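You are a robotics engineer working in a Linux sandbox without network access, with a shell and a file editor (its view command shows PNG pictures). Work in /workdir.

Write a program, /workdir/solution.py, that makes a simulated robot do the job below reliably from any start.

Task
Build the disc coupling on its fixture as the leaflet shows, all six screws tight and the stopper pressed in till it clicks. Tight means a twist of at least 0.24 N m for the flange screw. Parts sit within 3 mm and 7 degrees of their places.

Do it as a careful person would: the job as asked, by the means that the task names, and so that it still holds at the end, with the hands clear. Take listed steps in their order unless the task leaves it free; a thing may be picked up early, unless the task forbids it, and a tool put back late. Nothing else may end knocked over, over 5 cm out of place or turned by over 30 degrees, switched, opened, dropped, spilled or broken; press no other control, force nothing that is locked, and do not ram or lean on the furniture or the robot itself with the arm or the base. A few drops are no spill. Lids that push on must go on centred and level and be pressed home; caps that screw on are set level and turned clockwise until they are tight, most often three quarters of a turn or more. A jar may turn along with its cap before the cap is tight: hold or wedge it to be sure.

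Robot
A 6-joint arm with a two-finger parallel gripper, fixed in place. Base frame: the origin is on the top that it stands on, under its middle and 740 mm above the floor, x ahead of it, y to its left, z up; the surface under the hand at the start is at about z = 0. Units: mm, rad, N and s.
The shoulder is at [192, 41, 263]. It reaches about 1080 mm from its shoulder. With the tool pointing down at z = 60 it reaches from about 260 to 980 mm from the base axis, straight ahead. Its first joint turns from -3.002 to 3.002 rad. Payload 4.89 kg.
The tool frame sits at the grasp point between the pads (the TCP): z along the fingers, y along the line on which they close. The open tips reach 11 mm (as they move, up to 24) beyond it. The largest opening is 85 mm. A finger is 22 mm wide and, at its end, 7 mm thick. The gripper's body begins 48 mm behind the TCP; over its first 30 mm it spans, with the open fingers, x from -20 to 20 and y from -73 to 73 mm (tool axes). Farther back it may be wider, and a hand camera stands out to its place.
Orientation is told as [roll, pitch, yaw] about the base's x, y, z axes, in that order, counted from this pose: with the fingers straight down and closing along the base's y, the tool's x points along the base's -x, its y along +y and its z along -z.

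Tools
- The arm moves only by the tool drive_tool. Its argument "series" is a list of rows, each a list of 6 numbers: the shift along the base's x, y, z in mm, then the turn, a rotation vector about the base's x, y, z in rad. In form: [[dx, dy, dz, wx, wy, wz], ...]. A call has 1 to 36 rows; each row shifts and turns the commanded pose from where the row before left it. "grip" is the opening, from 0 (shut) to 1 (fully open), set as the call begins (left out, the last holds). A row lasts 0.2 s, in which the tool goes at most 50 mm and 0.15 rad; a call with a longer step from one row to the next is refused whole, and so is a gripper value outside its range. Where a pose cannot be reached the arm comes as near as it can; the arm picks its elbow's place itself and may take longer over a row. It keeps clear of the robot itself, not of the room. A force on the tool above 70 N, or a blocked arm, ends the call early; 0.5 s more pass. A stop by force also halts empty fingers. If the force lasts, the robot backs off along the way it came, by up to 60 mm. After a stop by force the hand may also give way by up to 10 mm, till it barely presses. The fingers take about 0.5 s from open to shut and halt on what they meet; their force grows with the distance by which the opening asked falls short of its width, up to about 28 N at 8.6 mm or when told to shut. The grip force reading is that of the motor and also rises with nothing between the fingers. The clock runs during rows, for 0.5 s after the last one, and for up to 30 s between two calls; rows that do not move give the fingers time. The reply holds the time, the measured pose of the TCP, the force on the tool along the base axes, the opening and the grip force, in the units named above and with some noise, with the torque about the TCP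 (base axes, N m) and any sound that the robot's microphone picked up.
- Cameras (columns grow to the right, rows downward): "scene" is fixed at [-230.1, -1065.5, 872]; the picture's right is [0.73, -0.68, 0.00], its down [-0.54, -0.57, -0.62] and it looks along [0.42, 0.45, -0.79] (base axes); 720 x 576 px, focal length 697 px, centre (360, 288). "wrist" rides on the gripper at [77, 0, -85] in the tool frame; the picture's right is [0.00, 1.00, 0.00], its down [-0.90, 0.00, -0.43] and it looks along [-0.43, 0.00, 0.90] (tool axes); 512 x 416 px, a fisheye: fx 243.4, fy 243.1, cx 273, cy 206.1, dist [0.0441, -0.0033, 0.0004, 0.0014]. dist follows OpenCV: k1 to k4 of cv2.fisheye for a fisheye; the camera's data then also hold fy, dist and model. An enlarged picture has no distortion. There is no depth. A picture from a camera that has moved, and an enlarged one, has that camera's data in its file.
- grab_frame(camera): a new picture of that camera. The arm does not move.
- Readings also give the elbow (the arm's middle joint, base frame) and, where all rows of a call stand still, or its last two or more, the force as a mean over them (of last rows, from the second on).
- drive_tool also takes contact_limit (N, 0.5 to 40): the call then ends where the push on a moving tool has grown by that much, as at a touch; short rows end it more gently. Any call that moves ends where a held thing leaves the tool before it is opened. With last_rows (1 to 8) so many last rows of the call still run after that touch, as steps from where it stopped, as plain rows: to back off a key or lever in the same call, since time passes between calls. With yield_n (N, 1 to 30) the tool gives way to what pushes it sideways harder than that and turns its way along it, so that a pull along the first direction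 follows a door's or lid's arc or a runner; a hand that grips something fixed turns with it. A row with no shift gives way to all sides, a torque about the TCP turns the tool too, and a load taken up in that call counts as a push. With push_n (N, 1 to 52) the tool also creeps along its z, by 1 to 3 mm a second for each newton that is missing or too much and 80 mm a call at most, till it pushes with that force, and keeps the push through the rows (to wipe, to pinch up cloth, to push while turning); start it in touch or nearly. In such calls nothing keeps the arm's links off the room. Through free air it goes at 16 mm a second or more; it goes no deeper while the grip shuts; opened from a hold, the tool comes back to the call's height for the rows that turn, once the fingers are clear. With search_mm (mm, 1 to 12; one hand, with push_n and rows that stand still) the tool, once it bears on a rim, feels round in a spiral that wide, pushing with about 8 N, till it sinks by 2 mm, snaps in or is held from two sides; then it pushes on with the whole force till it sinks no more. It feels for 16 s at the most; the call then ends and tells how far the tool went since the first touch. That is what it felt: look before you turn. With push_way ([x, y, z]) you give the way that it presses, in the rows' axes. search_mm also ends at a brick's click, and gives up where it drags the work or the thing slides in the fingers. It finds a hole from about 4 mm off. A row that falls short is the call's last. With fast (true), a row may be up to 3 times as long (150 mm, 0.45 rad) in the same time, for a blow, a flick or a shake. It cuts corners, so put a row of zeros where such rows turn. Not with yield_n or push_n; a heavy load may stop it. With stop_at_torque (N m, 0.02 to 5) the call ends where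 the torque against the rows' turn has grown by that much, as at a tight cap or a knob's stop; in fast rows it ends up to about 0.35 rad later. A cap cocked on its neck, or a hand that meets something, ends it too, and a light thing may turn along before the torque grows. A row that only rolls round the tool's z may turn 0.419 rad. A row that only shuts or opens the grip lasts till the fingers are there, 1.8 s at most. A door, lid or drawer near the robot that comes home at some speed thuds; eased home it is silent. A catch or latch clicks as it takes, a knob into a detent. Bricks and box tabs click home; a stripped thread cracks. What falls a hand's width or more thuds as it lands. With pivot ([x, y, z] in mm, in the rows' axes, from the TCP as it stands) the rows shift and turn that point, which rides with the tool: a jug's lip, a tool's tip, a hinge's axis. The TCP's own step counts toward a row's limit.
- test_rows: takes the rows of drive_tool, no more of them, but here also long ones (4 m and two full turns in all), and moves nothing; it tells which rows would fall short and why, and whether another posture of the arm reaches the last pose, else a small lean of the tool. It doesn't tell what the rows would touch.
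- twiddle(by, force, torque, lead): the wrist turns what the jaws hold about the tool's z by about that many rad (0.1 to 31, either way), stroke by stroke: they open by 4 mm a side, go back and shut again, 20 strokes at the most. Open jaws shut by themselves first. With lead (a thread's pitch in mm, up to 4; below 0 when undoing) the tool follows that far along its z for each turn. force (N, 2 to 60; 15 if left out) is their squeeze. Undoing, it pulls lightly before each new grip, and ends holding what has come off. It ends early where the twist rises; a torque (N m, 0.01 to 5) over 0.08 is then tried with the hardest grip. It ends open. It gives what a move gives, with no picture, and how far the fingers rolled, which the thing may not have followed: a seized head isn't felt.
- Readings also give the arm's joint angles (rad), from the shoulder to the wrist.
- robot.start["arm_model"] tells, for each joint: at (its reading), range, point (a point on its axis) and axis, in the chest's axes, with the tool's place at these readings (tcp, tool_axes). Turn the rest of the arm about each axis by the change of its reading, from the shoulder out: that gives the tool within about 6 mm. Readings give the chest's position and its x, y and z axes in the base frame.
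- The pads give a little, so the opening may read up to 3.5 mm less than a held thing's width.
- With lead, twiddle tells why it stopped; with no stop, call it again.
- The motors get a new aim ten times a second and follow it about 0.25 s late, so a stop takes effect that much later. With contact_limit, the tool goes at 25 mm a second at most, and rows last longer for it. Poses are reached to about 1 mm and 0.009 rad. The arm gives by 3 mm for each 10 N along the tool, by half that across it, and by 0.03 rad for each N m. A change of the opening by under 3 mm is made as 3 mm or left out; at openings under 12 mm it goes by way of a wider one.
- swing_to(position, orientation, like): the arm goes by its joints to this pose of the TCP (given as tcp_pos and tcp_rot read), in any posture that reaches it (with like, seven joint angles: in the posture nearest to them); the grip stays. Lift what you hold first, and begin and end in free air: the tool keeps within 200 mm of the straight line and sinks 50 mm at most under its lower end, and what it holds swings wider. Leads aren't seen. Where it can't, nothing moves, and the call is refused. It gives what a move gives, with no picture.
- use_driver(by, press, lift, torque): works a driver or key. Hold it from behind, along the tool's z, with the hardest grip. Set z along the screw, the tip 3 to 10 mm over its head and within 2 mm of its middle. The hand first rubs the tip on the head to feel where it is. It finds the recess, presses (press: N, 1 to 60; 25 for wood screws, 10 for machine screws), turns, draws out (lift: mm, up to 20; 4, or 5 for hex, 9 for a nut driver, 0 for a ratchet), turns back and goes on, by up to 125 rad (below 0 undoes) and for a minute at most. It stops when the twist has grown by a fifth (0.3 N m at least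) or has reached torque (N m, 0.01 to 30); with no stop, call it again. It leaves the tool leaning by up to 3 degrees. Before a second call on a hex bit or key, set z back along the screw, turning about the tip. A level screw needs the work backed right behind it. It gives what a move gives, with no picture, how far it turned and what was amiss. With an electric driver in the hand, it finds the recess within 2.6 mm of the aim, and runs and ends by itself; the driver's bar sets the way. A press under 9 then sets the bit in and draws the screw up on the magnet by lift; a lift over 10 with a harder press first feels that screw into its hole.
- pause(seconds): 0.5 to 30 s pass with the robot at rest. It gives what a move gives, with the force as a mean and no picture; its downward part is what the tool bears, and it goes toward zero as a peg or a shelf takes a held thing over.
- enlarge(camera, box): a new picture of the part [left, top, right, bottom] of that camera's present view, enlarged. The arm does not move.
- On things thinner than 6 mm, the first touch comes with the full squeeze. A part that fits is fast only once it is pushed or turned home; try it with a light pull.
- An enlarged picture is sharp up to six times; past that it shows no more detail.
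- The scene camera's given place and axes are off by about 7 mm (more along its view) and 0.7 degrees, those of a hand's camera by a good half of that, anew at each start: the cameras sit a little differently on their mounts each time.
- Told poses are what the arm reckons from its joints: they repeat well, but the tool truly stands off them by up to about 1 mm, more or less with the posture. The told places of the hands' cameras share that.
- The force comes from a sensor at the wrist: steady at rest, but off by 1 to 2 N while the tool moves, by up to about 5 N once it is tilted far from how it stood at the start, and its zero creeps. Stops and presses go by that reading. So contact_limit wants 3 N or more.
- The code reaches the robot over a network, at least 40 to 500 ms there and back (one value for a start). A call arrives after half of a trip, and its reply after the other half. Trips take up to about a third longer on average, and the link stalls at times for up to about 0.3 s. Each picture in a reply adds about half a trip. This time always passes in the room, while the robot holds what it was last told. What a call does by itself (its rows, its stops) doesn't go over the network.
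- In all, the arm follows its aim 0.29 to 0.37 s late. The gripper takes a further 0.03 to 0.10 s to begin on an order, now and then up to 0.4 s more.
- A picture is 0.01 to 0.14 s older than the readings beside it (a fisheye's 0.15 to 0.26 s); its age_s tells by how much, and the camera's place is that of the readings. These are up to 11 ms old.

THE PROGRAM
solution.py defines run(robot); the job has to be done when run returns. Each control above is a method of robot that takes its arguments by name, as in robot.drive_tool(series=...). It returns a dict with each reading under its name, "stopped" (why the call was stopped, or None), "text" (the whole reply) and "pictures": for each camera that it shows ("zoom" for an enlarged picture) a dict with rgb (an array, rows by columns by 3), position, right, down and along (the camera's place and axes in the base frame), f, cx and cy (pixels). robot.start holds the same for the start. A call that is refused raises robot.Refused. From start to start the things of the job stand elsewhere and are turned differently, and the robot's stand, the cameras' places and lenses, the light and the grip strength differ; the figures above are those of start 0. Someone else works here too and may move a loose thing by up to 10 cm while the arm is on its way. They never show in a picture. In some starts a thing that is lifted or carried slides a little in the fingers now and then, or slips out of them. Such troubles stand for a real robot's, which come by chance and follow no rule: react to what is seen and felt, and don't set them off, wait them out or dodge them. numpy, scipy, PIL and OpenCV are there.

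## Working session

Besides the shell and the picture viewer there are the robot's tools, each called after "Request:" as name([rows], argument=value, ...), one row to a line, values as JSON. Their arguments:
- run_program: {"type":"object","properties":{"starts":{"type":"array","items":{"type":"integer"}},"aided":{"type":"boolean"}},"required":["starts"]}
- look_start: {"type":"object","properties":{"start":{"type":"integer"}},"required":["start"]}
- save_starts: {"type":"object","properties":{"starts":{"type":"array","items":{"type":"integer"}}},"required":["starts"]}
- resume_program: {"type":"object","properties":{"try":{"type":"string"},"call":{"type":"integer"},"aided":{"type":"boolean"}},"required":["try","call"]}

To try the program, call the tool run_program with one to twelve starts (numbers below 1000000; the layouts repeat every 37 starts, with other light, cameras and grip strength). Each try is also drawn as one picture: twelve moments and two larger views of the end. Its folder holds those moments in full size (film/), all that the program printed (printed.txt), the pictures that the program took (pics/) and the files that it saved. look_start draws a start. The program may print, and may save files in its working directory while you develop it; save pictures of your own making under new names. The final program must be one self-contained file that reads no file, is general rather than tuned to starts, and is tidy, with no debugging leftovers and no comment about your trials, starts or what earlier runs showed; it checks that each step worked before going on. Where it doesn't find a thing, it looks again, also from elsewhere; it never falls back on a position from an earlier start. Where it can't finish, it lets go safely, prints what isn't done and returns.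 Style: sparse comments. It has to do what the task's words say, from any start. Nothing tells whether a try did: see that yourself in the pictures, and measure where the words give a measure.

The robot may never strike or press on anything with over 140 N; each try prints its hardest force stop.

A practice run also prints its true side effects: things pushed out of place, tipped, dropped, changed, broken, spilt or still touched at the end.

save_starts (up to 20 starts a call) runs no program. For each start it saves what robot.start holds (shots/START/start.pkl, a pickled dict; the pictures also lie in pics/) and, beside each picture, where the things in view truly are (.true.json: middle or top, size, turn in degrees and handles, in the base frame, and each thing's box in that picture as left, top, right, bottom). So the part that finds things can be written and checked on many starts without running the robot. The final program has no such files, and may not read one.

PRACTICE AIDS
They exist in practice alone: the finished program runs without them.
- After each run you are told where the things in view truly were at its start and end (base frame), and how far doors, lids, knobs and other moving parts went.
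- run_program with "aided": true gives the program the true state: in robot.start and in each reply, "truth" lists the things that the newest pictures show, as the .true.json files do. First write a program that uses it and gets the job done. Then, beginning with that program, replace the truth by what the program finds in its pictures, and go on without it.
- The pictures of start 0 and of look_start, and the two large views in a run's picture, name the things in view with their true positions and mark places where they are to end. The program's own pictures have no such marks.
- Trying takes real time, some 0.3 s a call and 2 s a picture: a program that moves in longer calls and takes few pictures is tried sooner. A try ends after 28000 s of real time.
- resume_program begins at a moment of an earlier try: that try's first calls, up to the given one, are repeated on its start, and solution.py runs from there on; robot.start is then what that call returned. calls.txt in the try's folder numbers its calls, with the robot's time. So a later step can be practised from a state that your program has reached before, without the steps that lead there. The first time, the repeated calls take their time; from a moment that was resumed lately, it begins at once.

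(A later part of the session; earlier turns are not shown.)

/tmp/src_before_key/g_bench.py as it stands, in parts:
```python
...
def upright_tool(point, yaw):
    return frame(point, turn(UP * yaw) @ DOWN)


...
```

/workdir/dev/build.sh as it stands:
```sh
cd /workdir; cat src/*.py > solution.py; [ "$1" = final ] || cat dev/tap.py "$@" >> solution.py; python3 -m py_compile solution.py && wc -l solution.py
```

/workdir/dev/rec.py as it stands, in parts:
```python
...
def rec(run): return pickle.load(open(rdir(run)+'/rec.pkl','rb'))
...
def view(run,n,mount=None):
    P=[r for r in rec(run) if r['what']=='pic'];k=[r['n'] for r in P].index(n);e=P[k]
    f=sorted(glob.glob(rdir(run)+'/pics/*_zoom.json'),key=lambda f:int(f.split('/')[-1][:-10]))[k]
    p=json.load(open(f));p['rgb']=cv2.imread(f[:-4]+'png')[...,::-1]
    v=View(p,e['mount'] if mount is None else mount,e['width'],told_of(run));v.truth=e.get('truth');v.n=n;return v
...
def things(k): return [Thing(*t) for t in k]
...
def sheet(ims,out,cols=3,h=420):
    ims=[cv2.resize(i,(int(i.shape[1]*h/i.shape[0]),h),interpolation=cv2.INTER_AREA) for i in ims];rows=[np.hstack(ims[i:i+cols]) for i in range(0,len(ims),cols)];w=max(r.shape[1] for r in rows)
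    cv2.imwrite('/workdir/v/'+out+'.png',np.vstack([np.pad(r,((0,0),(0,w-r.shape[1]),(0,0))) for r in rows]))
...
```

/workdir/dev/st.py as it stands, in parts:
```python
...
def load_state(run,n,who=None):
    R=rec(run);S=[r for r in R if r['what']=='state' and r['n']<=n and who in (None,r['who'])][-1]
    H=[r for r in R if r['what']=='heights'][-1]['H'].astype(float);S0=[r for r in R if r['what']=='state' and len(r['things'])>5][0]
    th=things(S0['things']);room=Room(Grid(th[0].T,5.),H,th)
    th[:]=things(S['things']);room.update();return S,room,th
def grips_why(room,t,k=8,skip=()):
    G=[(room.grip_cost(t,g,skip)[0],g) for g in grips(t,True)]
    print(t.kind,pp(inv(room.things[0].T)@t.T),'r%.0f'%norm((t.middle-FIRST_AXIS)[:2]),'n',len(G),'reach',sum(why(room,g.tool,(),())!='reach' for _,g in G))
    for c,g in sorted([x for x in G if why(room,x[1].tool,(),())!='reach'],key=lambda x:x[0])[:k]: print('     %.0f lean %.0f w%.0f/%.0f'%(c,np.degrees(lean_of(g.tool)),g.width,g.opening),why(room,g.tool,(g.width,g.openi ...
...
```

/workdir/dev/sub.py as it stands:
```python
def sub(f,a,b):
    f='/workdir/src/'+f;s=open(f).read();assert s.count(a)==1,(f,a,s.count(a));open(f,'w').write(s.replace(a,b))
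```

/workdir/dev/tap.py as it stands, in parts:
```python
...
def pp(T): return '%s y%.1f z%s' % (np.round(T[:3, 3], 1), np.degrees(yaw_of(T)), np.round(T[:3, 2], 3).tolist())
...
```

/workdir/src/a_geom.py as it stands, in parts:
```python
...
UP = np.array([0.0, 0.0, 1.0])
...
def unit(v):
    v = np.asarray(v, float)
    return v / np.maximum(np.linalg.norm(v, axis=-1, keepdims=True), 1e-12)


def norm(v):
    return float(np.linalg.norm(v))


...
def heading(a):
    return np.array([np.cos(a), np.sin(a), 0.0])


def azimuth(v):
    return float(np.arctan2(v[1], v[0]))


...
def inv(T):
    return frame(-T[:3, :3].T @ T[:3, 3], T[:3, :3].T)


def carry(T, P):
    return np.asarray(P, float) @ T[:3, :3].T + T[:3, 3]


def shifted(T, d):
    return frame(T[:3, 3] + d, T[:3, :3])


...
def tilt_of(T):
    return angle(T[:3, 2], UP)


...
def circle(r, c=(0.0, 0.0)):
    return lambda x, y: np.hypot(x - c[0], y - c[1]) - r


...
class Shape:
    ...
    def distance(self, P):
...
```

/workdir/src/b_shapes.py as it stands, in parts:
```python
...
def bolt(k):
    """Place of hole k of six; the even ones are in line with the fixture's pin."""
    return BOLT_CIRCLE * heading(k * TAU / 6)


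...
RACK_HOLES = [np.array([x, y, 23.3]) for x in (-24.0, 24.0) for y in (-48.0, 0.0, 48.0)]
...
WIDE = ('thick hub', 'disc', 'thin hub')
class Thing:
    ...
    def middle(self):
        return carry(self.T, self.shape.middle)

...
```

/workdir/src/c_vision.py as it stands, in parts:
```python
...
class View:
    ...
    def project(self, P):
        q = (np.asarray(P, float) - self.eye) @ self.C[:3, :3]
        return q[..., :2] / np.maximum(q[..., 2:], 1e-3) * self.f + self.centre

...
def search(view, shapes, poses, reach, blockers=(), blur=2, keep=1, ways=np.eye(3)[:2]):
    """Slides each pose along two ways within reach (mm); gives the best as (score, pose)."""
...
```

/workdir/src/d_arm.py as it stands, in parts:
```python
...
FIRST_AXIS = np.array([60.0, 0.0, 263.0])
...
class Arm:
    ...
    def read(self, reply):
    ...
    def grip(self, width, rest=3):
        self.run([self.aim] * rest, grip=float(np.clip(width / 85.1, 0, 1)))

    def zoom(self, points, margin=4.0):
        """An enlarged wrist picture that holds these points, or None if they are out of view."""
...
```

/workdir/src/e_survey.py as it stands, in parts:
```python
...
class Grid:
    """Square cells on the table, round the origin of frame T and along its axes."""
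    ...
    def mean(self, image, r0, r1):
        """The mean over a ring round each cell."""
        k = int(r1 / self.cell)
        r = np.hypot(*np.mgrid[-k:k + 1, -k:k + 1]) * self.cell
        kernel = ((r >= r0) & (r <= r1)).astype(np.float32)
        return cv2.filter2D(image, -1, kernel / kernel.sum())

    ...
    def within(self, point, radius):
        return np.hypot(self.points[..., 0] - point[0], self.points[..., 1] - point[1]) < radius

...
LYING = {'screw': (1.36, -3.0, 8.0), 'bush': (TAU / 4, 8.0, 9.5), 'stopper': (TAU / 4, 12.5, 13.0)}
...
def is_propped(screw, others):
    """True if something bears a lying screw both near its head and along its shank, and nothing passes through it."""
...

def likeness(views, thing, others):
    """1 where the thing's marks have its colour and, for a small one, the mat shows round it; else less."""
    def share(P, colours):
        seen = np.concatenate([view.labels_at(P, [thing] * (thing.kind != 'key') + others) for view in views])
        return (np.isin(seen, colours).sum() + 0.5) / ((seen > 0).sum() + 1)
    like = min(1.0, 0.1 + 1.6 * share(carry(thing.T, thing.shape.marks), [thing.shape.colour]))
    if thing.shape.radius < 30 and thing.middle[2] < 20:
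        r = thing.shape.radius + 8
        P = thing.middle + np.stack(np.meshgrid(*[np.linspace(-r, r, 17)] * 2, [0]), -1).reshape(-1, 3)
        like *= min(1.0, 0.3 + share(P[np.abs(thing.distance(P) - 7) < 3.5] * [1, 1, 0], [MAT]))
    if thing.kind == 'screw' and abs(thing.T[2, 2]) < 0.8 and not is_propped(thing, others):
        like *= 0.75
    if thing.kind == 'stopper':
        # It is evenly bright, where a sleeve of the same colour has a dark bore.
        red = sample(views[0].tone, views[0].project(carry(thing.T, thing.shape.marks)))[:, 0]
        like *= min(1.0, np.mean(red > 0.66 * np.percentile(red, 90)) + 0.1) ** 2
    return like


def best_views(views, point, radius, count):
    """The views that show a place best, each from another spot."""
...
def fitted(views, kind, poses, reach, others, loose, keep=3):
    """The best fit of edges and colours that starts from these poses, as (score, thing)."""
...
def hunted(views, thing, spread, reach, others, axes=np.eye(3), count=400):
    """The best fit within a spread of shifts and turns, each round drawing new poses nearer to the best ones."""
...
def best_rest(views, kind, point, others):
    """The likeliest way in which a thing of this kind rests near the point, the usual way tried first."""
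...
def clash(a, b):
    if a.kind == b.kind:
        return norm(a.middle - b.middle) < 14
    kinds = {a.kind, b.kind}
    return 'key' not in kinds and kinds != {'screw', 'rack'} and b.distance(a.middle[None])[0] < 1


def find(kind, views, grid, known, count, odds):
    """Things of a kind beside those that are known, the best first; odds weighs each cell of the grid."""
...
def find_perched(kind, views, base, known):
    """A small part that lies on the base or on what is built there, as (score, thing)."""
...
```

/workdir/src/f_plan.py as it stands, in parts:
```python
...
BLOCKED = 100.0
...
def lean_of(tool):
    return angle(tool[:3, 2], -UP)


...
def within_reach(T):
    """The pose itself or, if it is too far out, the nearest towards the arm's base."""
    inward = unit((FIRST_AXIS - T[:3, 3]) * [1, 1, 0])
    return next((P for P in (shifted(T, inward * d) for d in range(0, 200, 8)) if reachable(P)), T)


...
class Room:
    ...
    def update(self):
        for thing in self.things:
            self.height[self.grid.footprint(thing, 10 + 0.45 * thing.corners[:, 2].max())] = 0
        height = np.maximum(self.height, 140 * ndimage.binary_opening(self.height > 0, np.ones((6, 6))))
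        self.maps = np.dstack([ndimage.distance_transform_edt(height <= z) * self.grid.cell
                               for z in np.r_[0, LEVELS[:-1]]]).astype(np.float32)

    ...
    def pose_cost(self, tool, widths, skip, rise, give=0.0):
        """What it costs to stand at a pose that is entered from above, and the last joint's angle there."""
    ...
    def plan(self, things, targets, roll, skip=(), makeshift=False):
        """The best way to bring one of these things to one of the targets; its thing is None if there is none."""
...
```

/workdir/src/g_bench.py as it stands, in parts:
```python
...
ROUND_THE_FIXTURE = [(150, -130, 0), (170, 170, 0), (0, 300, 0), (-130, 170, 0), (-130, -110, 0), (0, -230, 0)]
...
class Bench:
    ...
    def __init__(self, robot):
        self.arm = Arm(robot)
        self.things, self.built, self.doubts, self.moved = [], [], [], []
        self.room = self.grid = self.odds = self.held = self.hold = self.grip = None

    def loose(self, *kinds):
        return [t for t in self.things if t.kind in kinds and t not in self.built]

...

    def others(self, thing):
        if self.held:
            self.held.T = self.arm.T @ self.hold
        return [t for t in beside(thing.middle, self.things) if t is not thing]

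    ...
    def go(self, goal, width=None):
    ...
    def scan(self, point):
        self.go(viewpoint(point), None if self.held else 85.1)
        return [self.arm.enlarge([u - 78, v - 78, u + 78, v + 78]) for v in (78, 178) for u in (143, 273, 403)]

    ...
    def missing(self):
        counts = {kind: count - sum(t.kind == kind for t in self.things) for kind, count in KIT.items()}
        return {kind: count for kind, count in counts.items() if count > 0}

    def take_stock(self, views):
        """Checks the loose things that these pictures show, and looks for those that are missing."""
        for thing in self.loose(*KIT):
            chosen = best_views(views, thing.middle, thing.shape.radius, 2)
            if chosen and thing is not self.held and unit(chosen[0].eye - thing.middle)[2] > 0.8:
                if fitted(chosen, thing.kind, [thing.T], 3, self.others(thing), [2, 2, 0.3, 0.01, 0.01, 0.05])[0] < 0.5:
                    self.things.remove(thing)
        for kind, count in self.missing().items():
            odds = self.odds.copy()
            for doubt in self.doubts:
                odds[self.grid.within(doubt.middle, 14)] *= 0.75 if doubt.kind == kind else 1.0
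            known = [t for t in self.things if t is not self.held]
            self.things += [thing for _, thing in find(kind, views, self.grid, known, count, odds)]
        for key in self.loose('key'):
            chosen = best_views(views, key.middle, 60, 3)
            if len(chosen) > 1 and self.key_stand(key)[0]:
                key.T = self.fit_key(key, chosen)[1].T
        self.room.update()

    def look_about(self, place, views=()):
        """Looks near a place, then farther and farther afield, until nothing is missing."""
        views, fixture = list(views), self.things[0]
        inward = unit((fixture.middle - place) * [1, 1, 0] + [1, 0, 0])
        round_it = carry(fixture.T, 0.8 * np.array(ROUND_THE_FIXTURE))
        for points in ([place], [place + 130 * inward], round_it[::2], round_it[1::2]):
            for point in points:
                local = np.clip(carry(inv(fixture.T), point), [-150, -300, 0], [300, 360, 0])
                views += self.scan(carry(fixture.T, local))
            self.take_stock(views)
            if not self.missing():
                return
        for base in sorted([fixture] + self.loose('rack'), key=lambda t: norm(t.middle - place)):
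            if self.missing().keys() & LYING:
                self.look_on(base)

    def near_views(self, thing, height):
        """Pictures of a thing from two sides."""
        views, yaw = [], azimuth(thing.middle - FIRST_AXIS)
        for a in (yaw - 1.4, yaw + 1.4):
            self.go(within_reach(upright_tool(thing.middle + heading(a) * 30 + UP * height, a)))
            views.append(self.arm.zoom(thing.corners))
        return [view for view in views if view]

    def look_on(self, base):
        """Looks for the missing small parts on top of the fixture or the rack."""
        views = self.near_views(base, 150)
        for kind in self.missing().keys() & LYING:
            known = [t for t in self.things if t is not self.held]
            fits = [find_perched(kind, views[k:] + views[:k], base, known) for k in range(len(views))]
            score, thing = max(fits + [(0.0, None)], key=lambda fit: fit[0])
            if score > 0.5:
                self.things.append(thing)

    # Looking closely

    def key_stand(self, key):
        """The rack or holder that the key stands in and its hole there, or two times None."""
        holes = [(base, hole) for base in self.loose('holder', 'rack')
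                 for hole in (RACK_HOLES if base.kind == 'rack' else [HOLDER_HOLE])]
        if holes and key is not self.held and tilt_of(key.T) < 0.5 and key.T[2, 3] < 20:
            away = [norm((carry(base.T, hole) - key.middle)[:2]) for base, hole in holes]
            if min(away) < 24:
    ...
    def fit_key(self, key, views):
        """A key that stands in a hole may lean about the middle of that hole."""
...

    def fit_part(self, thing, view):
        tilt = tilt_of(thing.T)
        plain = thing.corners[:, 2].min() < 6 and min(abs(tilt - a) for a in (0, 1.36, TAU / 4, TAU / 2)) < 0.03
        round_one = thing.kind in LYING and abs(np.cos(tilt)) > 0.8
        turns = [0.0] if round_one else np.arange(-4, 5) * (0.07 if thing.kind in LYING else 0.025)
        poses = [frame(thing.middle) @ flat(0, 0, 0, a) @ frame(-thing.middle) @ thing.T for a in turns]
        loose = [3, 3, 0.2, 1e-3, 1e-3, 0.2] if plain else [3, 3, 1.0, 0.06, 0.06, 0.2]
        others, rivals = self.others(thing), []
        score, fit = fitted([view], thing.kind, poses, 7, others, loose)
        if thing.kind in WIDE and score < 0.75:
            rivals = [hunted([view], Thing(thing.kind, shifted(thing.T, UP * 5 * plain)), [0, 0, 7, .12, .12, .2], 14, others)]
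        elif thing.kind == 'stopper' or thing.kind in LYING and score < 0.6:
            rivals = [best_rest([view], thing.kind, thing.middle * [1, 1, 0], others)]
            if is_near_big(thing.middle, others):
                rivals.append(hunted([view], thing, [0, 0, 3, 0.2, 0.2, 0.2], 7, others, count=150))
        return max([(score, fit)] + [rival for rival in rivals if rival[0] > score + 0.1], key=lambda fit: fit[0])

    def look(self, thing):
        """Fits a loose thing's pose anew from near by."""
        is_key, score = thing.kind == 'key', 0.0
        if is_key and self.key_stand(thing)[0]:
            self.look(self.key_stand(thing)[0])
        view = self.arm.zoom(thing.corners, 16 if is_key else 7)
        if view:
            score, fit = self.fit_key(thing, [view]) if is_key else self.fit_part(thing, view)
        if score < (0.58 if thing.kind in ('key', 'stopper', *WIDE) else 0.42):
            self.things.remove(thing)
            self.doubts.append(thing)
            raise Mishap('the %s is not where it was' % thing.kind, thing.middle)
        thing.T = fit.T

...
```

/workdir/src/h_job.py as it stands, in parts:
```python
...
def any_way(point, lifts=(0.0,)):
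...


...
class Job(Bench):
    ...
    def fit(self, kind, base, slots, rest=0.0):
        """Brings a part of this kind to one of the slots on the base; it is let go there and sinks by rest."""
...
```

```bash
cd /workdir/dev; cat > t69.py <<'E'
from st import *
run='28:130';S,room,th=load_state(run,587)
P=[r for r in rec(run) if r['what']=='pic' and 535<r['n']<=601];V=[view(run,r['n']) for r in P]
ims=[]
for p in ([654.5,-295.9,15],[830,-340,30],[877,-450,15]):
    for v in best_views(V,np.array(p),30,3):
        u=v.project(np.array(p)).astype(int);im=cv2.copyMakeBorder(v.rgb[...,::-1].copy(),70,70,70,70,0)[u[1]:u[1]+140,u[0]:u[0]+140].copy();cv2.circle(im,(70,70),2,(0,0,255));ims.append(im)
sheet(ims,'o',3,280)
E
python3 t69.py
```

```text
(no output)
```

View /workdir/v/o.png

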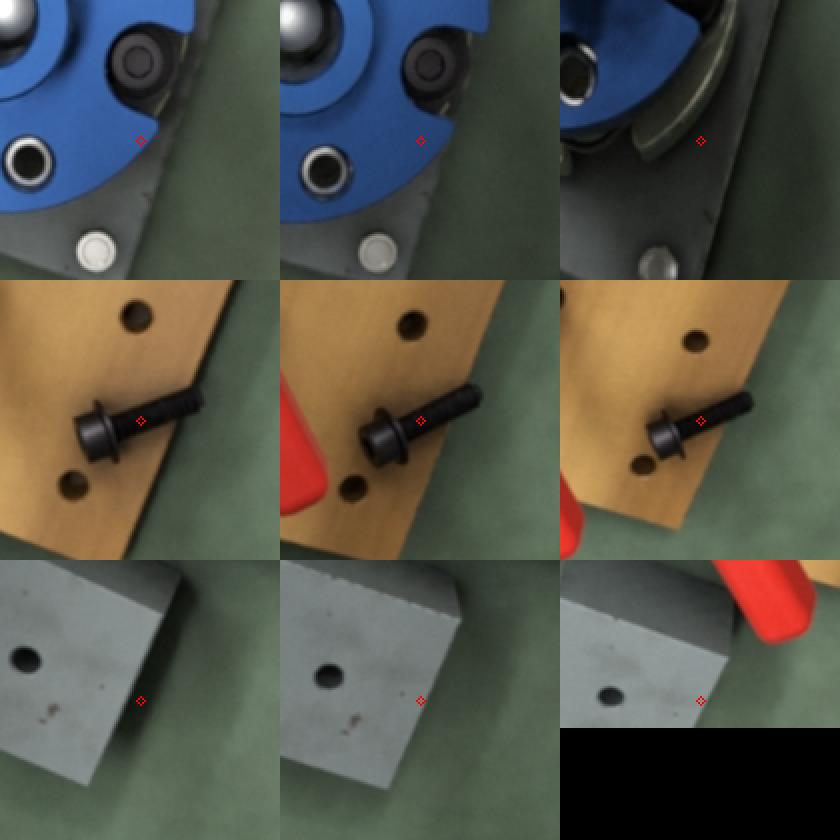

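```bash
cd /workdir/dev; sed -n 1,64p ../src/e_survey.py; sed -n 60,253p ../src/a_geom.py
```

```text
# ---------------------------------------------------------------- finding things

class Grid:
    """Square cells on the table, round the origin of frame T and along its axes."""

    def __init__(self, T, cell, half=750.0):
        self.cell, self.n = cell, int(2 * half / cell)
        self.T = T @ frame([-half, -half, -T[2, 3]])
        i, j = np.mgrid[:self.n, :self.n]
        self.points = carry(self.T, np.dstack([j, i, 0 * i]) * cell)

    def thrown(self, view, image, z):
        """The image as it lies on the level z."""
        lens = np.array([[view.f, 0, view.centre[0]], [0, view.f, view.centre[1]], [0, 0, 1]])
        plane = np.column_stack([self.T[:3, :2] * self.cell, self.T[:3, 3] + UP * z - view.eye])
        return cv2.warpPerspective(image, lens @ view.C[:3, :3].T @ plane, (self.n, self.n),
                                   flags=cv2.INTER_NEAREST | cv2.WARP_INVERSE_MAP)

    def mean(self, image, r0, r1):
        """The mean over a ring round each cell."""
        k = int(r1 / self.cell)
        r = np.hypot(*np.mgrid[-k:k + 1, -k:k + 1]) * self.cell
        kernel = ((r >= r0) & (r <= r1)).astype(np.float32)
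        return cv2.filter2D(image, -1, kernel / kernel.sum())

    def cell_of(self, P):
        return carry(inv(self.T), P)[:, :2] / self.cell

    def within(self, point, radius):
        return np.hypot(self.points[..., 0] - point[0], self.points[..., 1] - point[1]) < radius

    def footprint(self, thing, margin, levels=None):
        """The cells within margin of the thing at any of these levels."""
        near = self.within(thing.middle, thing.shape.radius + margin)
        levels = np.arange(0, thing.corners[:, 2].max() + 3, 6.0) if levels is None else np.array(levels)
        near[near] = (thing.distance(self.points[near] + levels[:, None, None] * UP) < margin).any(0)
        return near


# For each kind: colours, their level, a ring that shows them, a ring that does not, the turn that repeats it.
SIGNS = {'fixture': ((GREY, WARM), 9, (0, 50), (70, 95), TAU),
         'rack': ((WARM,), 23, (0, 68), (86, 100), TAU / 2),
         'holder': ((GREY, DARK, RED), 30, (0, 28), (45, 60), TAU / 4),
         'thick hub': ((GREY,), 14, (14, 44), (49, 58), TAU / 3),
         'thin hub': ((BLUE,), 8, (14, 44), (49, 58), TAU / 3),
         'disc': ((GREY, DARK, WARM), 12, (24, 40), (0, 16), TAU / 3),
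         'stopper': ((WARM,), 15, (0, 11), (16, 22), 0),
         'screw': ((DARK,), 8, (0, 7), (22, 30), TAU),
         'bush': ((GREY,), 11, (4, 9), (13, 18), 0)}
# How a small part lies on its side: the tilt of its axis, and a point on the axis with its height.
LYING = {'screw': (1.36, -3.0, 8.0), 'bush': (TAU / 4, 8.0, 9.5), 'stopper': (TAU / 4, 12.5, 13.0)}


def lying(kind, point, head, tilt=None, rise=0.0):
    usual, along, height = LYING[kind]
    T = flat(point[0], point[1], height + rise, head) @ frame([0, 0, 0], turn([0, tilt or usual, 0]))
    return T @ frame(-along * UP)


def is_near_big(point, others):
    return any(t.distance(point[None])[0] < 24 for t in others if t.shape.radius > 30)

    T = np.eye(4)
    T[:3, 3] = t
    if R is not None:
        T[:3, :3] = R
    return T


def flat(x, y, z=0.0, yaw=0.0):
    return frame([x, y, z], turn(UP * yaw))


def inv(T):
    return frame(-T[:3, :3].T @ T[:3, 3], T[:3, :3].T)


def carry(T, P):
    return np.asarray(P, float) @ T[:3, :3].T + T[:3, 3]


def shifted(T, d):
    return frame(T[:3, 3] + d, T[:3, :3])


def nudged(T, d):
    return frame(T[:3, 3] + d[:3], turn(d[3:]) @ T[:3, :3])


def gap(A, B):
    """The shift and turn from pose A to pose B."""
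    return np.r_[B[:3, 3] - A[:3, 3], turn_of(B[:3, :3] @ A[:3, :3].T)]


def yaw_of(T):
    return azimuth(T[:3, 0])


def tilt_of(T):
    return angle(T[:3, 2], UP)


# ---------------------------------------------------------------- shapes

def ring(r, z, n=16):
    return np.array([r * heading(k * TAU / n) + z * UP for k in range(n)])


def circle(r, c=(0.0, 0.0)):
    return lambda x, y: np.hypot(x - c[0], y - c[1]) - r


def rectangle(hx, hy, c=(0.0, 0.0)):
    def dist(x, y):
        a, b = np.abs(x - c[0]) - hx, np.abs(y - c[1]) - hy
        return np.hypot(np.maximum(a, 0), np.maximum(b, 0)) + np.minimum(np.maximum(a, b), 0)
    return dist


def pierced(outer, holes):
    return lambda x, y: np.maximum(outer(x, y), -np.min([h(x, y) for h in holes], axis=0))


def box_corners(lo, hi):
    return np.stack(np.meshgrid(*zip(lo, hi)), -1).reshape(-1, 3)


def silhouette(centres, r, eye, step):
    """The outline of the hull of some balls: points, their directions and their weights."""
    along = unit(centres.mean(0) - eye)
    out = ring(1, 0, 48) @ swing(UP, along).T
    a, b = out @ (centres - eye).T, (centres - eye) @ along
    spread = np.arctan2(a, b) + np.arcsin(np.minimum(r / np.hypot(a, b), 1))
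    widest = spread.max(1, keepdims=True)
    P = centres[spread.argmax(1)] + r * (out * np.cos(widest) - along * np.sin(widest))
    sides = np.roll(P, -1, 0) - P
    ends = np.cumsum(np.linalg.norm(sides, axis=1))
    s = np.arange(step / 2, ends[-1], step)
    k = np.searchsorted(ends, s)
    return (P + sides)[k] - unit(sides[k]) * (ends[k] - s)[:, None], unit(sides[k]), np.ones(len(s))


class Shape:
    """Prisms for contact and hiding, and the edges that show in a picture."""

    def __init__(self, step=1.5):
        self.step = step
        self.prisms, self.walls, self.cushions = [], [], []
        self.edges = np.zeros((0, 11))

    def mark(self, points, colour):
        self.marks, self.colour = points, colour

    def prism(self, outline, z0, z1, half, c=(0.0, 0.0)):
        lo = np.array([c[0] - half[0], c[1] - half[1], z0])
        hi = np.array([c[0] + half[0], c[1] + half[1], z1])
        self.prisms.append((outline, lo, hi))

    def rod(self, r, z0, z1, c=(0.0, 0.0), bore=0.0):
        outline = pierced(circle(r, c), [circle(bore, c)]) if bore else circle(r, c)
        self.prism(outline, z0, z1, (r, r), c)

    def edge(self, P, side, face, fillet=0.0, weight=1.0):
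        """Points where two faces meet; a fillet below 0 marks a border of colour."""
        P = np.atleast_2d(P)
        columns = [P] + [np.broadcast_to(v, P.shape) for v in (side, face)]
        self.edges = np.vstack([self.edges, np.column_stack(columns + [[fillet] * len(P), [weight] * len(P)])])

    def line(self, a, b, side, face, fillet=0.0, weight=1.0):
        n = max(3, int(norm(np.subtract(a, b)) / self.step))
        self.edge(np.linspace(a, b, 2 * n + 1)[1::2], side, face, fillet, weight)

    def rim(self, r, z, c=(0.0, 0.0), face=1, fillet=0.0, weight=1.0, arc=(0.0, TAU)):
        """A round edge; r below 0 is the rim of a hole."""
        n = max(4, int((arc[1] - arc[0]) * max(abs(r) / self.step, 5)))
        a = np.linspace(*arc, 2 * n + 1)[1::2]
        out = np.column_stack([np.cos(a), np.sin(a), 0 * a])
        self.edge(out * abs(r) + [c[0], c[1], z], out * np.sign(r), face * UP, fillet, weight)

    def wall(self, r, z0, z1, c=(0.0, 0.0)):
        self.walls.append((r, np.linspace(z0, z1, max(3, int((z1 - z0) / self.step))), c))

    def block(self, hx, hy, z0, z1, fillet=0.0, c=(0.0, 0.0)):
        self.prism(rectangle(hx, hy, c), z0, z1, (hx, hy), c)
        for k in range(4):
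            out, along = heading(k * TAU / 4), heading((k + 1) * TAU / 4)
            mid = out * [hx, hy, 0] + [c[0], c[1], 0]
            half = along * [hx, hy, 0]
            short = half - along * (fillet + 0.5)
            self.line(mid - short + UP * z1, mid + short + UP * z1, out, UP, fillet)
            self.line(mid - short + UP * z0, mid + short + UP * z0, out, -UP, fillet, 1.0 if z0 else 0.3)
            self.line(mid + half + UP * (z0 + fillet), mid + half + UP * (z1 - fillet), out, along, fillet)

    def cushion(self, half, r, z):
        """A box round the z axis with all its edges rounded."""
        for k in range(3):
            h = np.array(half) - 0.45 * r * (np.arange(3) != k)
            self.prism(rectangle(*h[:2]), z - h[2], z + h[2], h[:2])
        self.cushions.append((box_corners(r - np.array(half), np.array(half) - r) + UP * z, r))

    def close(self):
        self.lo = np.min([p[1] for p in self.prisms], axis=0)
        self.hi = np.max([p[2] for p in self.prisms], axis=0)
        self.middle, self.radius = (self.lo + self.hi) / 2, norm(self.hi - self.lo) / 2
        return self

    def distance(self, P):
        best = np.full(P.shape[:-1], np.inf)
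        for outline, lo, hi in self.prisms:
            a = outline(P[..., 0], P[..., 1])
            b = np.maximum(lo[2] - P[..., 2], P[..., 2] - hi[2])
            d = np.hypot(np.maximum(a, 0), np.maximum(b, 0)) + np.minimum(np.maximum(a, b), 0)
            best = np.minimum(best, d)
        return best

    def hides(self, P, eye, grow):
        hidden = np.zeros(len(P), bool)
        ray = eye - P
        ray[np.abs(ray) < 1e-9] = 1e-9
        for outline, lo, hi in self.prisms:
            a, b = (lo - grow - P) / ray, (hi + grow - P) / ray
            t0 = np.maximum(np.minimum(a, b).max(1), 0)
            t1 = np.minimum(np.maximum(a, b).min(1), 1)
            k = np.flatnonzero((t1 > t0) & ~hidden)
            if len(k):
                t = t0[k, None] + (t1 - t0)[k, None] * np.linspace(0, 1, 14)
                Q = P[k, None] + t[..., None] * ray[k, None]
                hidden[k] = (outline(Q[..., 0], Q[..., 1]) < grow).any(1)
        return hidden

    def outline(self, eye):
        """Edge points, their directions and their weights as seen from eye."""
        P, side, face = self.edges[:, :3], self.edges[:, 3:6], self.edges[:, 6:9]
        fillet, weight = self.edges[:, 9], self.edges[:, 10]
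        to_eye = unit(eye - P)
        s, f = (side * to_eye).sum(1), (face * to_eye).sum(1)
        crease = (s > 0) & (f > 0)
        bulge = np.where(crease[:, None], unit(side + face),
                         unit(side * np.abs(f)[:, None] + face * np.abs(s)[:, None]))
        inset = np.maximum(fillet, 0)[:, None] * (bulge - side - face)
        weight = np.where(fillet < 0, weight * (f > 0.15),
                          weight * np.where(crease, 0.35, 1.0) * (np.maximum(s, f) > 0.03))
        P, way, weight = [P], [np.cross(side, face)], [weight]
        for r, zs, c in self.walls:
            d = eye[:2] - c
            for sign in (-1, 1):
                a = azimuth(d) + sign * np.arccos(min(r / max(norm(d), 1e-6), 1))
                P.append(heading(a) * r + [c[0], c[1], 0] + zs[:, None] * UP)
                way.append(np.tile(UP, (len(zs), 1)))
                weight.append(np.full(len(zs), min(1.0, max(0.0, 3 * (norm(d) - 2 * r) / norm(eye)))))
        P, way, weight = np.vstack(P), np.vstack(way), np.concatenate(weight)
        seen = weight > 0
        seen[seen] = ~self.hides(P[seen] + 0.8 * unit(eye - P[seen]), eye, -0.3)
        P[:len(inset)] += inset
        found = [(P[seen], way[seen], weight[seen])] + [silhouette(*c, eye, self.step) for c in self.cushions]
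        return [np.concatenate(part) for part in zip(*found)]
```

```bash
cd /workdir/dev; cat > t70.py <<'E'
"""how deep do finds sit in known things? true ones against phantoms"""
from st import *
import re
def sunk(t,others):
    P=carry(t.T,t.shape.edges[:,:3]);d=np.min([o.distance(P) for o in others if o is not t and o.kind!='key']+[99+0*P[:,0]],axis=0);return d.min(),(d<-2).mean()
for d in sorted(glob.glob('/workdir/runs/02[4-8]*/rec.pkl')):
    run=d.split('/')[3];R=rec(run);seen=set()
    for S in R:
        if S['what']!='state': continue
        th=things(S['things'])
        for i,t in enumerate(th):
            if t.kind in LYING and i not in S['built'] and i!=S['held']:
                k=(t.kind,*(t.middle/3).round())
                if k in seen: continue
                seen.add(k);m,s=sunk(t,[o for j,o in enumerate(th) if j!=S['held']])
                if m<-1.0:
                    tr=[r for r in R if r['what']=='pic' and r['n']<=S['n'] and r.get('truth')][-12:]
                    e=min([norm(t.middle-x['centre']) for r in tr for x in r['truth'] if NAMES.get(x['name'])==t.kind]+[999])
                    print(run,S['n'],t.kind,t.middle.round(),'tilt%.0f'%np.degrees(tilt_of(t.T)),'%.1f %.2f'%(m,s),'err %.0f'%e)
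E
python3 t70.py
```

```text
024_start83 203 screw [ 299. -530.    7.] tilt78 -4.5 0.15 err 5
026_start65 62 screw [ 739. -331.   24.] tilt1 -5.5 0.12 err 1
026_start65 79 bush [ 742. -284.    8.] tilt0 -3.0 0.02 err 1
026_start65 125 screw [ 740. -331.   23.] tilt0 -5.1 0.12 err 1
026_start74 192 bush [ 319. -975.    9.] tilt90 -6.0 0.13 err 112
026_start74 478 screw [ 225. -597.   18.] tilt179 -2.7 0.28 err 2
026_start79 198 screw [ 202. -566.   11.] tilt103 -1.0 0.00 err 1
027_start117 813 stopper [ 277. -713.    9.] tilt0 -7.5 0.33 err 272
028_start130 548 screw [ 654. -296.   18.] tilt179 -2.6 0.20 err 31
028_start130 594 screw [ 825. -335.    7.] tilt78 -6.3 0.27 err 24
028_start130 601 screw [ 877. -451.   18.] tilt177 -5.2 0.15 err 121
028_start130 614 screw [ 830. -327.   18.] tilt179 -7.2 0.25 err 18
028_start130 640 screw [ 555. -330.   18.] tilt176 -3.0 0.12 err 40
028_start130 659 screw [ 636. -292.   11.] tilt104 -5.4 0.32 err 28
028_start130 673 screw [ 650. -309.   18.] tilt178 -2.8 0.28 err 35
028_start139 62 screw [ 739. -331.   23.] tilt1 -5.1 0.12 err 1
```

```bash
cd /workdir/dev; cat ../runs/02[5-8]*/log.txt | grep -E "found (screw|bush|stopper)" | python3 -c "
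import sys,re,numpy as np
T=[];F=[]
for l in sys.stdin:
    m=re.search(r'found (\w+) ([\d.]+) .*err\[([^\]]*)\]',l)
    if m: (T if np.linalg.norm(np.array(m.group(3).split(),float))<6 else F).append((float(m.group(2)),m.group(1)))
print(len(T),sorted(T)[:25]);print(len(F),sorted(F)[::-1][:30])"
cat ../runs/02[5-8]*/log.txt | grep -E "fitted\(fit_part\) (screw|bush|stopper)" | python3 -c "
import sys,re,numpy as np
T=[];F=[]
for l in sys.stdin:
    m=re.search(r'\) (\w+) score ([\d.]+) .*err\[([^\]]*)\]',l)
    if m: (T if np.linalg.norm(np.array(m.group(3).split(),float))<4 else F).append((float(m.group(2)),m.group(1)))
print(len(T),sorted(T)[:25]);print(len(F),sorted(F)[::-1][:30])"
```

```text
485 [(0.39, 'stopper'), (0.42, 'bush'), (0.42, 'bush'), (0.43, 'bush'), (0.44, 'bush'), (0.44, 'stopper'), (0.47, 'bush'), (0.49, 'screw'), (0.51, 'bush'), (0.52, 'bush'), (0.57, 'screw'), (0.58, 'bush'), (0.64, 'bush'), (0.64, 'screw'), (0.65, 'bush'), (0.65, 'bush'), (0.66, 'bush'), (0.66, 'bush'), (0.66, 'screw'), (0.67, 'bush'), (0.68, 'bush'), (0.69, 'bush'), (0.69, 'screw'), (0.7, 'bush'), (0.7, 'bush')]
35 [(0.85, 'screw'), (0.75, 'screw'), (0.73, 'stopper'), (0.72, 'screw'), (0.72, 'screw'), (0.7, 'screw'), (0.7, 'screw'), (0.68, 'stopper'), (0.66, 'screw'), (0.66, 'screw'), (0.66, 'screw'), (0.66, 'bush'), (0.65, 'screw'), (0.65, 'screw'), (0.65, 'bush'), (0.64, 'screw'), (0.62, 'bush'), (0.62, 'bush'), (0.62, 'bush'), (0.61, 'screw'), (0.59, 'bush'), (0.57, 'stopper'), (0.57, 'bush'), (0.56, 'screw'), (0.56, 'screw'), (0.55, 'screw'), (0.54, 'bush'), (0.52, 'screw'), (0.51, 'screw'), (0.51, 'screw')]
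446 [(0.33, 'bush'), (0.33, 'screw'), (0.35, 'bush'), (0.42, 'bush'), (0.42, 'screw'), (0.49, 'screw'), (0.49, 'screw'), (0.52, 'screw'), (0.52, 'stopper'), (0.53, 'screw'), (0.53, 'screw'), (0.54, 'screw'), (0.54, 'screw'), (0.56, 'bush'), (0.57, 'bush'), (0.57, 'screw'), (0.57, 'screw'), (0.57, 'screw'), (0.59, 'screw'), (0.59, 'screw'), (0.59, 'screw'), (0.59, 'screw'), (0.59, 'screw'), (0.59, 'screw'), (0.6, 'screw')]
9 [(0.93, 'stopper'), (0.8, 'stopper'), (0.77, 'stopper'), (0.43, 'stopper'), (0.39, 'stopper'), (0.38, 'stopper'), (0.02, 'bush'), (0.02, 'bush'), (0.02, 'bush')]
```

```bash
cd /workdir/dev; python3 - <<'E'
from sub import sub
sub('e_survey.py','''    if thing.kind == 'screw' and abs(thing.T[2, 2]) < 0.8 and not is_propped(thing, others):
        like *= 0.75
''','''    if thing.kind == 'screw' and abs(thing.T[2, 2]) < 0.8 and not is_propped(thing, others):
        like *= 0.75
    if thing.kind in LYING:
        like *= max(1 - 2.5 * buried(thing, others), 0.3)
''')
sub('e_survey.py','''def likeness(views, thing, others):''','''def buried(thing, others):
    """The share of a small part that would lie inside other things; a screw may stand in the rack."""
    P, upright = carry(thing.T, thing.shape.edges[:, :3]), thing.kind == 'screw' and thing.T[2, 2] > 0.9
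    solid = [t for t in others if t.kind != 'key' and not (upright and t.kind == 'rack')]
    return max((np.mean(t.distance(P) < -2) for t in solid), default=0.0)


def likeness(views, thing, others):''')
sub('g_bench.py','''        self.things, self.built, self.doubts, self.moved = [], [], [], []
''','''        self.things, self.built, self.doubts, self.unsure, self.moved = [], [], [], [], []
''')
sub('g_bench.py','''            for doubt in self.doubts:
                odds[self.grid.within(doubt.middle, 14)] *= 0.75 if doubt.kind == kind else 1.0
            known = [t for t in self.things if t is not self.held]
            self.things += [thing for _, thing in find(kind, views, self.grid, known, count, odds)]
''','''            for share, thing in [(0.75, t) for t in self.doubts] + [(0.0, t) for _, t in self.unsure]:
                odds[self.grid.within(thing.middle, 14)] *= share if thing.kind == kind else 1.0
            for score, thing in find(kind, views, self.grid, self.resting(), count, odds):
                near = self.near_views(thing, 150) if kind in LYING and score < 0.75 else None
                if near:
                    self.enter(*self.fit_part(thing, near))
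                else:
                    self.things.append(thing)
''')
sub('g_bench.py','''    def take_stock(self, views):''','''    def enter(self, score, thing):
        """A part that shows poorly counts only if no better one turns up."""
        if score > 0.68:
            self.things.append(thing)
        elif score > 0.42:
            self.unsure.append((score, thing))
        elif thing:
            self.doubts.append(thing)

    def take_stock(self, views):''')
sub('g_bench.py','''    def others(self, thing):''','''    def resting(self):
        return [t for t in self.things if t is not self.held]

    def others(self, thing):''')
a=open('/workdir/src/g_bench.py').read()
i,j=a.index('    def look_about('),a.index('    # Looking closely')
a=a[:i]+'''    def look_about(self, place, views=()):
        """Looks near a place, then farther afield and on top of things, until nothing is missing."""
        views, fixture = list(views), self.things[0]
        inward = unit((fixture.middle - place) * [1, 1, 0] + [1, 0, 0])
        round_it = carry(fixture.T, 0.8 * np.array(ROUND_THE_FIXTURE))
        for points in ([place], [place + 130 * inward], round_it[::2], round_it[1::2]):
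            for point in points:
                local = np.clip(carry(inv(fixture.T), point), [-150, -300, 0], [300, 360, 0])
                views += self.scan(carry(fixture.T, local))
            self.take_stock(views)
            if not self.missing():
                break
        bases = [t for t in [fixture] + self.loose('rack', 'holder', *WIDE) if t is not self.held]
        for base in sorted(bases, key=lambda t: norm(t.middle - place)):
            if self.missing().keys() & LYING:
                self.look_on(base)
        for _, thing in sorted(self.unsure, key=lambda fit: -fit[0]):
            if thing.kind in self.missing() and not any(clash(thing, t) for t in self.loose(thing.kind)):
                self.things.append(thing)
        self.unsure = []

    def near_views(self, thing, height):
        """Pictures of a thing from two sides."""
        views, yaw = [], azimuth(thing.middle - FIRST_AXIS)
        over = thing.middle + UP * (height + 90 * bool(self.held))
        for side in (-1, 1):
            for a in yaw + side * np.array([1.4, 0.9, 1.9, 0.4]):
                T = within_reach(upright_tool(over + heading(a) * 30, a))
                if self.room is None or self.room.pose_cost(T, (self.arm.width,), (), 0)[0] < BLOCKED:
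                    self.go(T)
                    views.append(self.arm.zoom(thing.corners, 4 + 10 * (thing.kind in LYING)))
                    break
        return [view for view in views if view]

    def look_on(self, base):
        """Looks for the missing small parts on top of a large thing."""
        views = self.near_views(base, 150)
        for kind in self.missing().keys() & LYING:
            fits = [find_perched(kind, views[k:] + views[:k], base, self.resting()) for k in range(len(views))]
            self.enter(*max(fits + [(0.0, None)], key=lambda fit: fit[0]))

'''+a[j:]
a=a.replace("def fit_part(self, thing, view):","def fit_part(self, thing, views):").replace("fitted([view], thing.kind, poses, 7","fitted(views, thing.kind, poses, 7").replace("hunted([view], Thing(thing.kind, shifted(thing.T, UP * 5 * plain)), [0, 0, 7, .12, .12, .2], 14, others)]","hunted(views, raised, [0, 0, 7, 0.12, 0.12, 0.2], 14, others)]").replace("            rivals = [hunted(views, raised","            raised = Thing(thing.kind, shifted(thing.T, UP * 5 * plain))\n            rivals = [hunted(views, raised").replace("best_rest([view], thing.kind","best_rest(views, thing.kind").replace("hunted([view], thing, [0, 0, 3","hunted(views, thing, [0, 0, 3").replace("score, fit = self.fit_key(thing, [view]) if is_key else self.fit_part(thing, view)","score, fit = (self.fit_key if is_key else self.fit_part)(thing, [view])")
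open('/workdir/src/g_bench.py','w').write(a)
E
grep -n "view\b" ../src/g_bench.py | sed -n 1,40p; cat > t71.py <<'E'
from st import *
run='28:130';S,room,th=load_state(run,587);th=[t for t in th if not(t.kind=='screw' and t.middle[2]<20)]
P=[r for r in rec(run) if r['what']=='pic' and 587<r['n']<=601];V=[view(run,r['n']) for r in P]
rack=[t for t in th if t.kind=='rack'][0];grid=Grid(th[0].T,2.5);odds=grid.within(th[0].middle,500).astype(np.float32)
for s,t in find('screw',V,grid,th,3,odds): print('find',s,pp(t.T))
B=best_views(V,np.array([815,-340,24.]),40,3)
for k in range(2):
    t0=time.time();s,t=find_perched('screw',B[k:]+B[:k],rack,th);print(s,t and (pp(t.T),t.middle),time.time()-t0)
E
python3 t71.py
```

```text
131:        for view in views:
132:            view.C = view.tool @ self.arm.mount
229:        return [view for view in views if view]
283:        view = self.arm.zoom(thing.corners, 16 if is_key else 7)
284:        if view:
285:            score, fit = (self.fit_key if is_key else self.fit_part)(thing, [view])
295:        view = self.arm.zoom(Thing(thing.kind, T).corners, 3)
296:        if view is None:
298:        return refine([view], model(thing.kind), T, np.array(loose), self.others(thing))
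303:        view = self.arm.zoom(Thing(thing.kind, self.arm.T @ self.hold).corners, 6)
304:        if view is None:
307:        score, T = fit(view, Thing(thing.kind, view.tool @ self.hold), self.others(thing))
310:            self.hold = inv(view.tool) @ T
find 0.6603873 [423.7   26.45   8.63] yaw47.7 z[0.658 0.723 0.209]
find 0.5019785060878296 [391.32   4.31   8.62] yaw-158.7 z[-0.911 -0.355  0.209]
0.6455795912471156 ('[ 827.91 -349.44   33.55] yaw-45.6 z[-0.128 -0.946  0.297]', array([ 829.154, -340.305,   30.69 ])) 8.011261224746704
0.6810646168327508 ('[ 833.38 -331.62   12.54] yaw-21.3 z[-0.154 -0.285  0.946]', array([ 834.862, -328.868,    3.415])) 8.653269529342651
```

```bash
cd /workdir/dev; python3 - <<'E'
from sub import sub
sub('e_survey.py','''    """The share of a small part that would lie inside other things; a screw may stand in the rack."""
    P, upright = carry(thing.T, thing.shape.edges[:, :3]), thing.kind == 'screw' and thing.T[2, 2] > 0.9
    solid = [t for t in others if t.kind != 'key' and not (upright and t.kind == 'rack')]
    return max((np.mean(t.distance(P) < -2) for t in solid), default=0.0)
''','''    """The share of a small part that would lie inside other things; a screw may stand in a hole of the rack."""
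    P, shares = carry(thing.T, thing.shape.edges[:, :3]), [0.0]
    for other in others:
        inside = other.distance(P) < -2
        if other.kind == 'rack':
            inside &= np.linalg.norm((P[:, None] - carry(other.T, RACK_HOLES))[..., :2], axis=2).min(1) > 7
        shares.append(inside.mean() * (other.kind != 'key'))
    return max(shares)
''')
E
cat >> t71.py <<'E'
ims=[]
for p in ([410,15,8],):
    for v in best_views(V,np.array(p),30,3):
        u=v.project(np.array(p)).astype(int);im=cv2.copyMakeBorder(v.rgb[...,::-1].copy(),120,120,120,120,0)[u[1]:u[1]+240,u[0]:u[0]+240].copy();ims.append(im)
sheet(ims,'o',3,360)
E
python3 t71.py
```

```text
find 0.6603873 [423.7   26.45   8.63] yaw47.7 z[0.658 0.723 0.209]
find 0.5019785060878296 [391.32   4.31   8.62] yaw-158.7 z[-0.911 -0.355  0.209]
0.6455795912471156 ('[ 827.91 -349.44   33.55] yaw-45.6 z[-0.128 -0.946  0.297]', array([ 829.154, -340.305,   30.69 ])) 7.998967409133911
0.6322642188180964 ('[ 828.34 -349.46   32.4 ] yaw-26.0 z[-0.117 -0.958  0.263]', array([ 829.465, -340.218,   29.853])) 8.766587972640991
```

View /workdir/v/o.png

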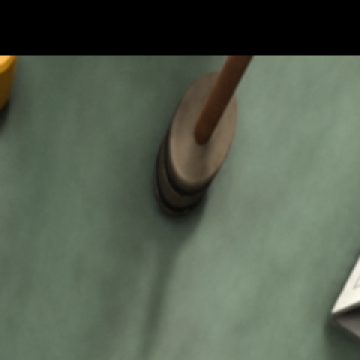

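```bash
cd /workdir/dev; cat >> t71.py <<'E'
room.things[:]=th+[t];room.update()
thin=[x for x in th if x.kind=='thin hub'][0]
targets=[thin.T@s for s in any_way(bolt(5)+UP*8,(12,14.5,17))]
p=room.plan([t],targets,0.0);print(p.cost,p.grip and (np.degrees(lean_of(p.grip.tool)),p.grip.width));grips_why(room,t,4)
E
python3 t71.py | tail -6; cat mk.sh; sed -n 1,200p mock.py | cut -c1-220
```

```text
100.0 None
screw [-129.04  183.1    32.62] yaw109.1 z[0.759 0.595 0.264] r841 n 834 reach 696
     7 lean 6 w18/32 {}
     7 lean 6 w18/32 {}
     10 lean 0 w18/32 {}
     10 lean 0 w18/32 {}
export OMP_NUM_THREADS=1; n=$(( ($#+1)/2 )); python3 -u mock.py "${@:1:$n}" > /tmp/a.txt 2>&1 & python3 -u mock.py "${@:$((n+1))}" > /tmp/b.txt 2>&1; wait; cat /tmp/a.txt /tmp/b.txt > /tmp/m.txt
from st import *
import lib,traceback
class Mock:
    Refused=KeyError
    def __init__(s,st):
        s.start=st;s.T=tool(st);s.w=85.1;s.t=0;s.job=None;s.pend=0
    def reply(s,stopped=None):
        f=solve_arm(s.T);q=f[0] if f else np.zeros(6)
        return dict(tcp_pos=s.T[:3,3],tcp_rot=Rotation.from_matrix(s.T[:3,:3]@DOWN).as_euler('xyz'),width=s.w,contact_force=[0,0,0],torque=[0,0,0],text='heard: snap',stopped=stopped,**{'joint angles':list(q)})
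    def drive_tool(s,series,grip=None,**k):
        for r in series:
            r=np.array(r);pure=norm(r[:3])==0 and abs(abs(unit(r[3:])@s.T[:3,2])-1)<1e-3
            assert norm(r[:3])<=50 and norm(r[3:])<=(0.419 if pure else 0.15),r
            s.T=nudged(s.T,r)
            if not reachable(s.T): print('   UNREACH',pp(s.T),sys._getframe(2).f_code.co_name,sys._getframe(3).f_code.co_name)
        s.t+=0.2*len(series)+0.8
        if grip is not None: s.w=grip*85.1 if grip else s.pend
        return s.reply()
class MJ(Job):
    def survey(s):
        s.things+=s.given;s.built.append(s.things[0]);s.room=Room(Grid(s.things[0].T,5.),s.H,s.things);s.leave_start()
    def look(s,t): pass
    def look_about(s,p,views=()):
        for t in s.loose(*KIT):
            if norm(t.middle-p)<1:
                print('   ',t.kind,pp(inv(s.things[0].T)@t.T),'r',norm((t.middle-FIRST_AXIS)[:2]),'spots',len(s.room.free_spots(t,3)))
                for c,g in sorted([(s.room.grip_cost(t,g)[0],g) for g in grips(t,True) if why(s.room,g.tool,(),())!='reach'],key=lambda x:x[0])[:7]: print('     %.0f lean %.0f w%.0f'%(c,np.degrees(lean_of(g.tool)),g.widt
        raise Trouble('look_about')
    def refit(s,t,l,T=None): return (t.T if T is None else T),0.9
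    def check_hold(s): return True
    def take(s,t,g):
        s.arm.robot.pend=g.width-.6;print('  take %s r%.0f tilt%.0f lean%.0f w%.0f c%.0f'%(t.kind,norm((t.middle-FIRST_AXIS)[:2]),np.degrees(tilt_of(t.T)),np.degrees(lean_of(g.tool)),g.width,s.room.grip_cost(t,g)[0]),end
    def let_go(s,*a):
        print(' -> z%.0f lean%.0f'%((s.arm.T@s.hold)[2,3],np.degrees(lean_of(s.arm.T))));Job.let_go(s,*a)
    def stroke(s,screw,base,seat):
        if not(s.fetch_key() and s.sight_screw(screw,base,seat)): return False
        screw.T[2,3]-=4.2;return True
    def drag(s,t):
        f=None if t.kind not in LYING or s.room.can_grip(t,s.loose('key',*ENTRY)*(s.moved.count(t)<2)) else s.room.dragging(t)
        if f:
            way=unit(f[1]);ax=unit(t.T[:3,2]*[1,1,0]);print('  DRAG',t.kind,pp(inv(s.things[0].T)@t.T),'along %.2f lean %.2f'%(way@ax,lean_of(f[0])));s.go(shifted(f[0],UP*36),0)
            if t.kind=='screw': p=carry(t.T,UP*-33);t.T=frame(p+ax*(way@ax)*18)@flat(0,0,0,np.cross(ax,way)[2]*12/34)@frame(-p)@t.T
            else: t.T=shifted(t.T,way*18)
        return f is not None
    def press(s,*a): s.arm.robot.pend=0;return Job.press(s,*a)
for a in sys.argv[1:]:
    st,seed=(list(map(int,a.split(':')))+[0])[:2];t0=time.time()
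    kn,H=layout(st)
    R=Mock(pickle.load(open('/workdir/shots/%d/start.pkl'%st,'rb')));j=MJ(R);j.given=[Thing(*k) for k in kn];j.H=H
    if seed:
        rng=np.random.default_rng(seed);g=Grid(j.given[0].T,5.)
        for t in j.given: H[g.footprint(t,25)]=0
        for t in j.given[4:]:
            if t.middle[2]>20 or 1.4<tilt_of(t.T): continue
            for _ in range(50):
                T=frame(t.middle+heading(rng.uniform(0,7))*rng.uniform(0,100))@flat(0,0,0,rng.uniform(0,7))@frame(-t.middle)@t.T;n=Thing(t.kind,T);P=carry(T,t.shape.edges[:,:3])
                if all(o.distance(P).min()>8 and o.distance(n.middle[None])[0]>5 and norm(o.middle-n.middle)>40 for o in j.given if o is not t) and carry(inv(j.given[0].T),P)[:,0].min()>-195 and carry(inv(j.given[0].T),P
    print('START',a)
    try: j.build();j.stand_clear();print('DONE',a,'robot %.0f s cpu %.0f'%(R.t,time.time()-t0))
    except Trouble as e: print('TROUBLE',a,e)
    except Exception: traceback.print_exc(file=sys.stdout)
```

```bash
cd /workdir/dev; bash mk.sh 19 22 >/dev/null; grep -c take /tmp/m.txt; grep -v "take" /tmp/m.txt | cut -c1-150; cd ..; bash dev/build.sh dev/stress.py; python3 -m pyflakes solution.py 2>/dev/null | head
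```

```text
41
START 19
DONE 19 robot 475 s cpu 70
START 22
DONE 22 robot 528 s cpu 89
2620 solution.py
```

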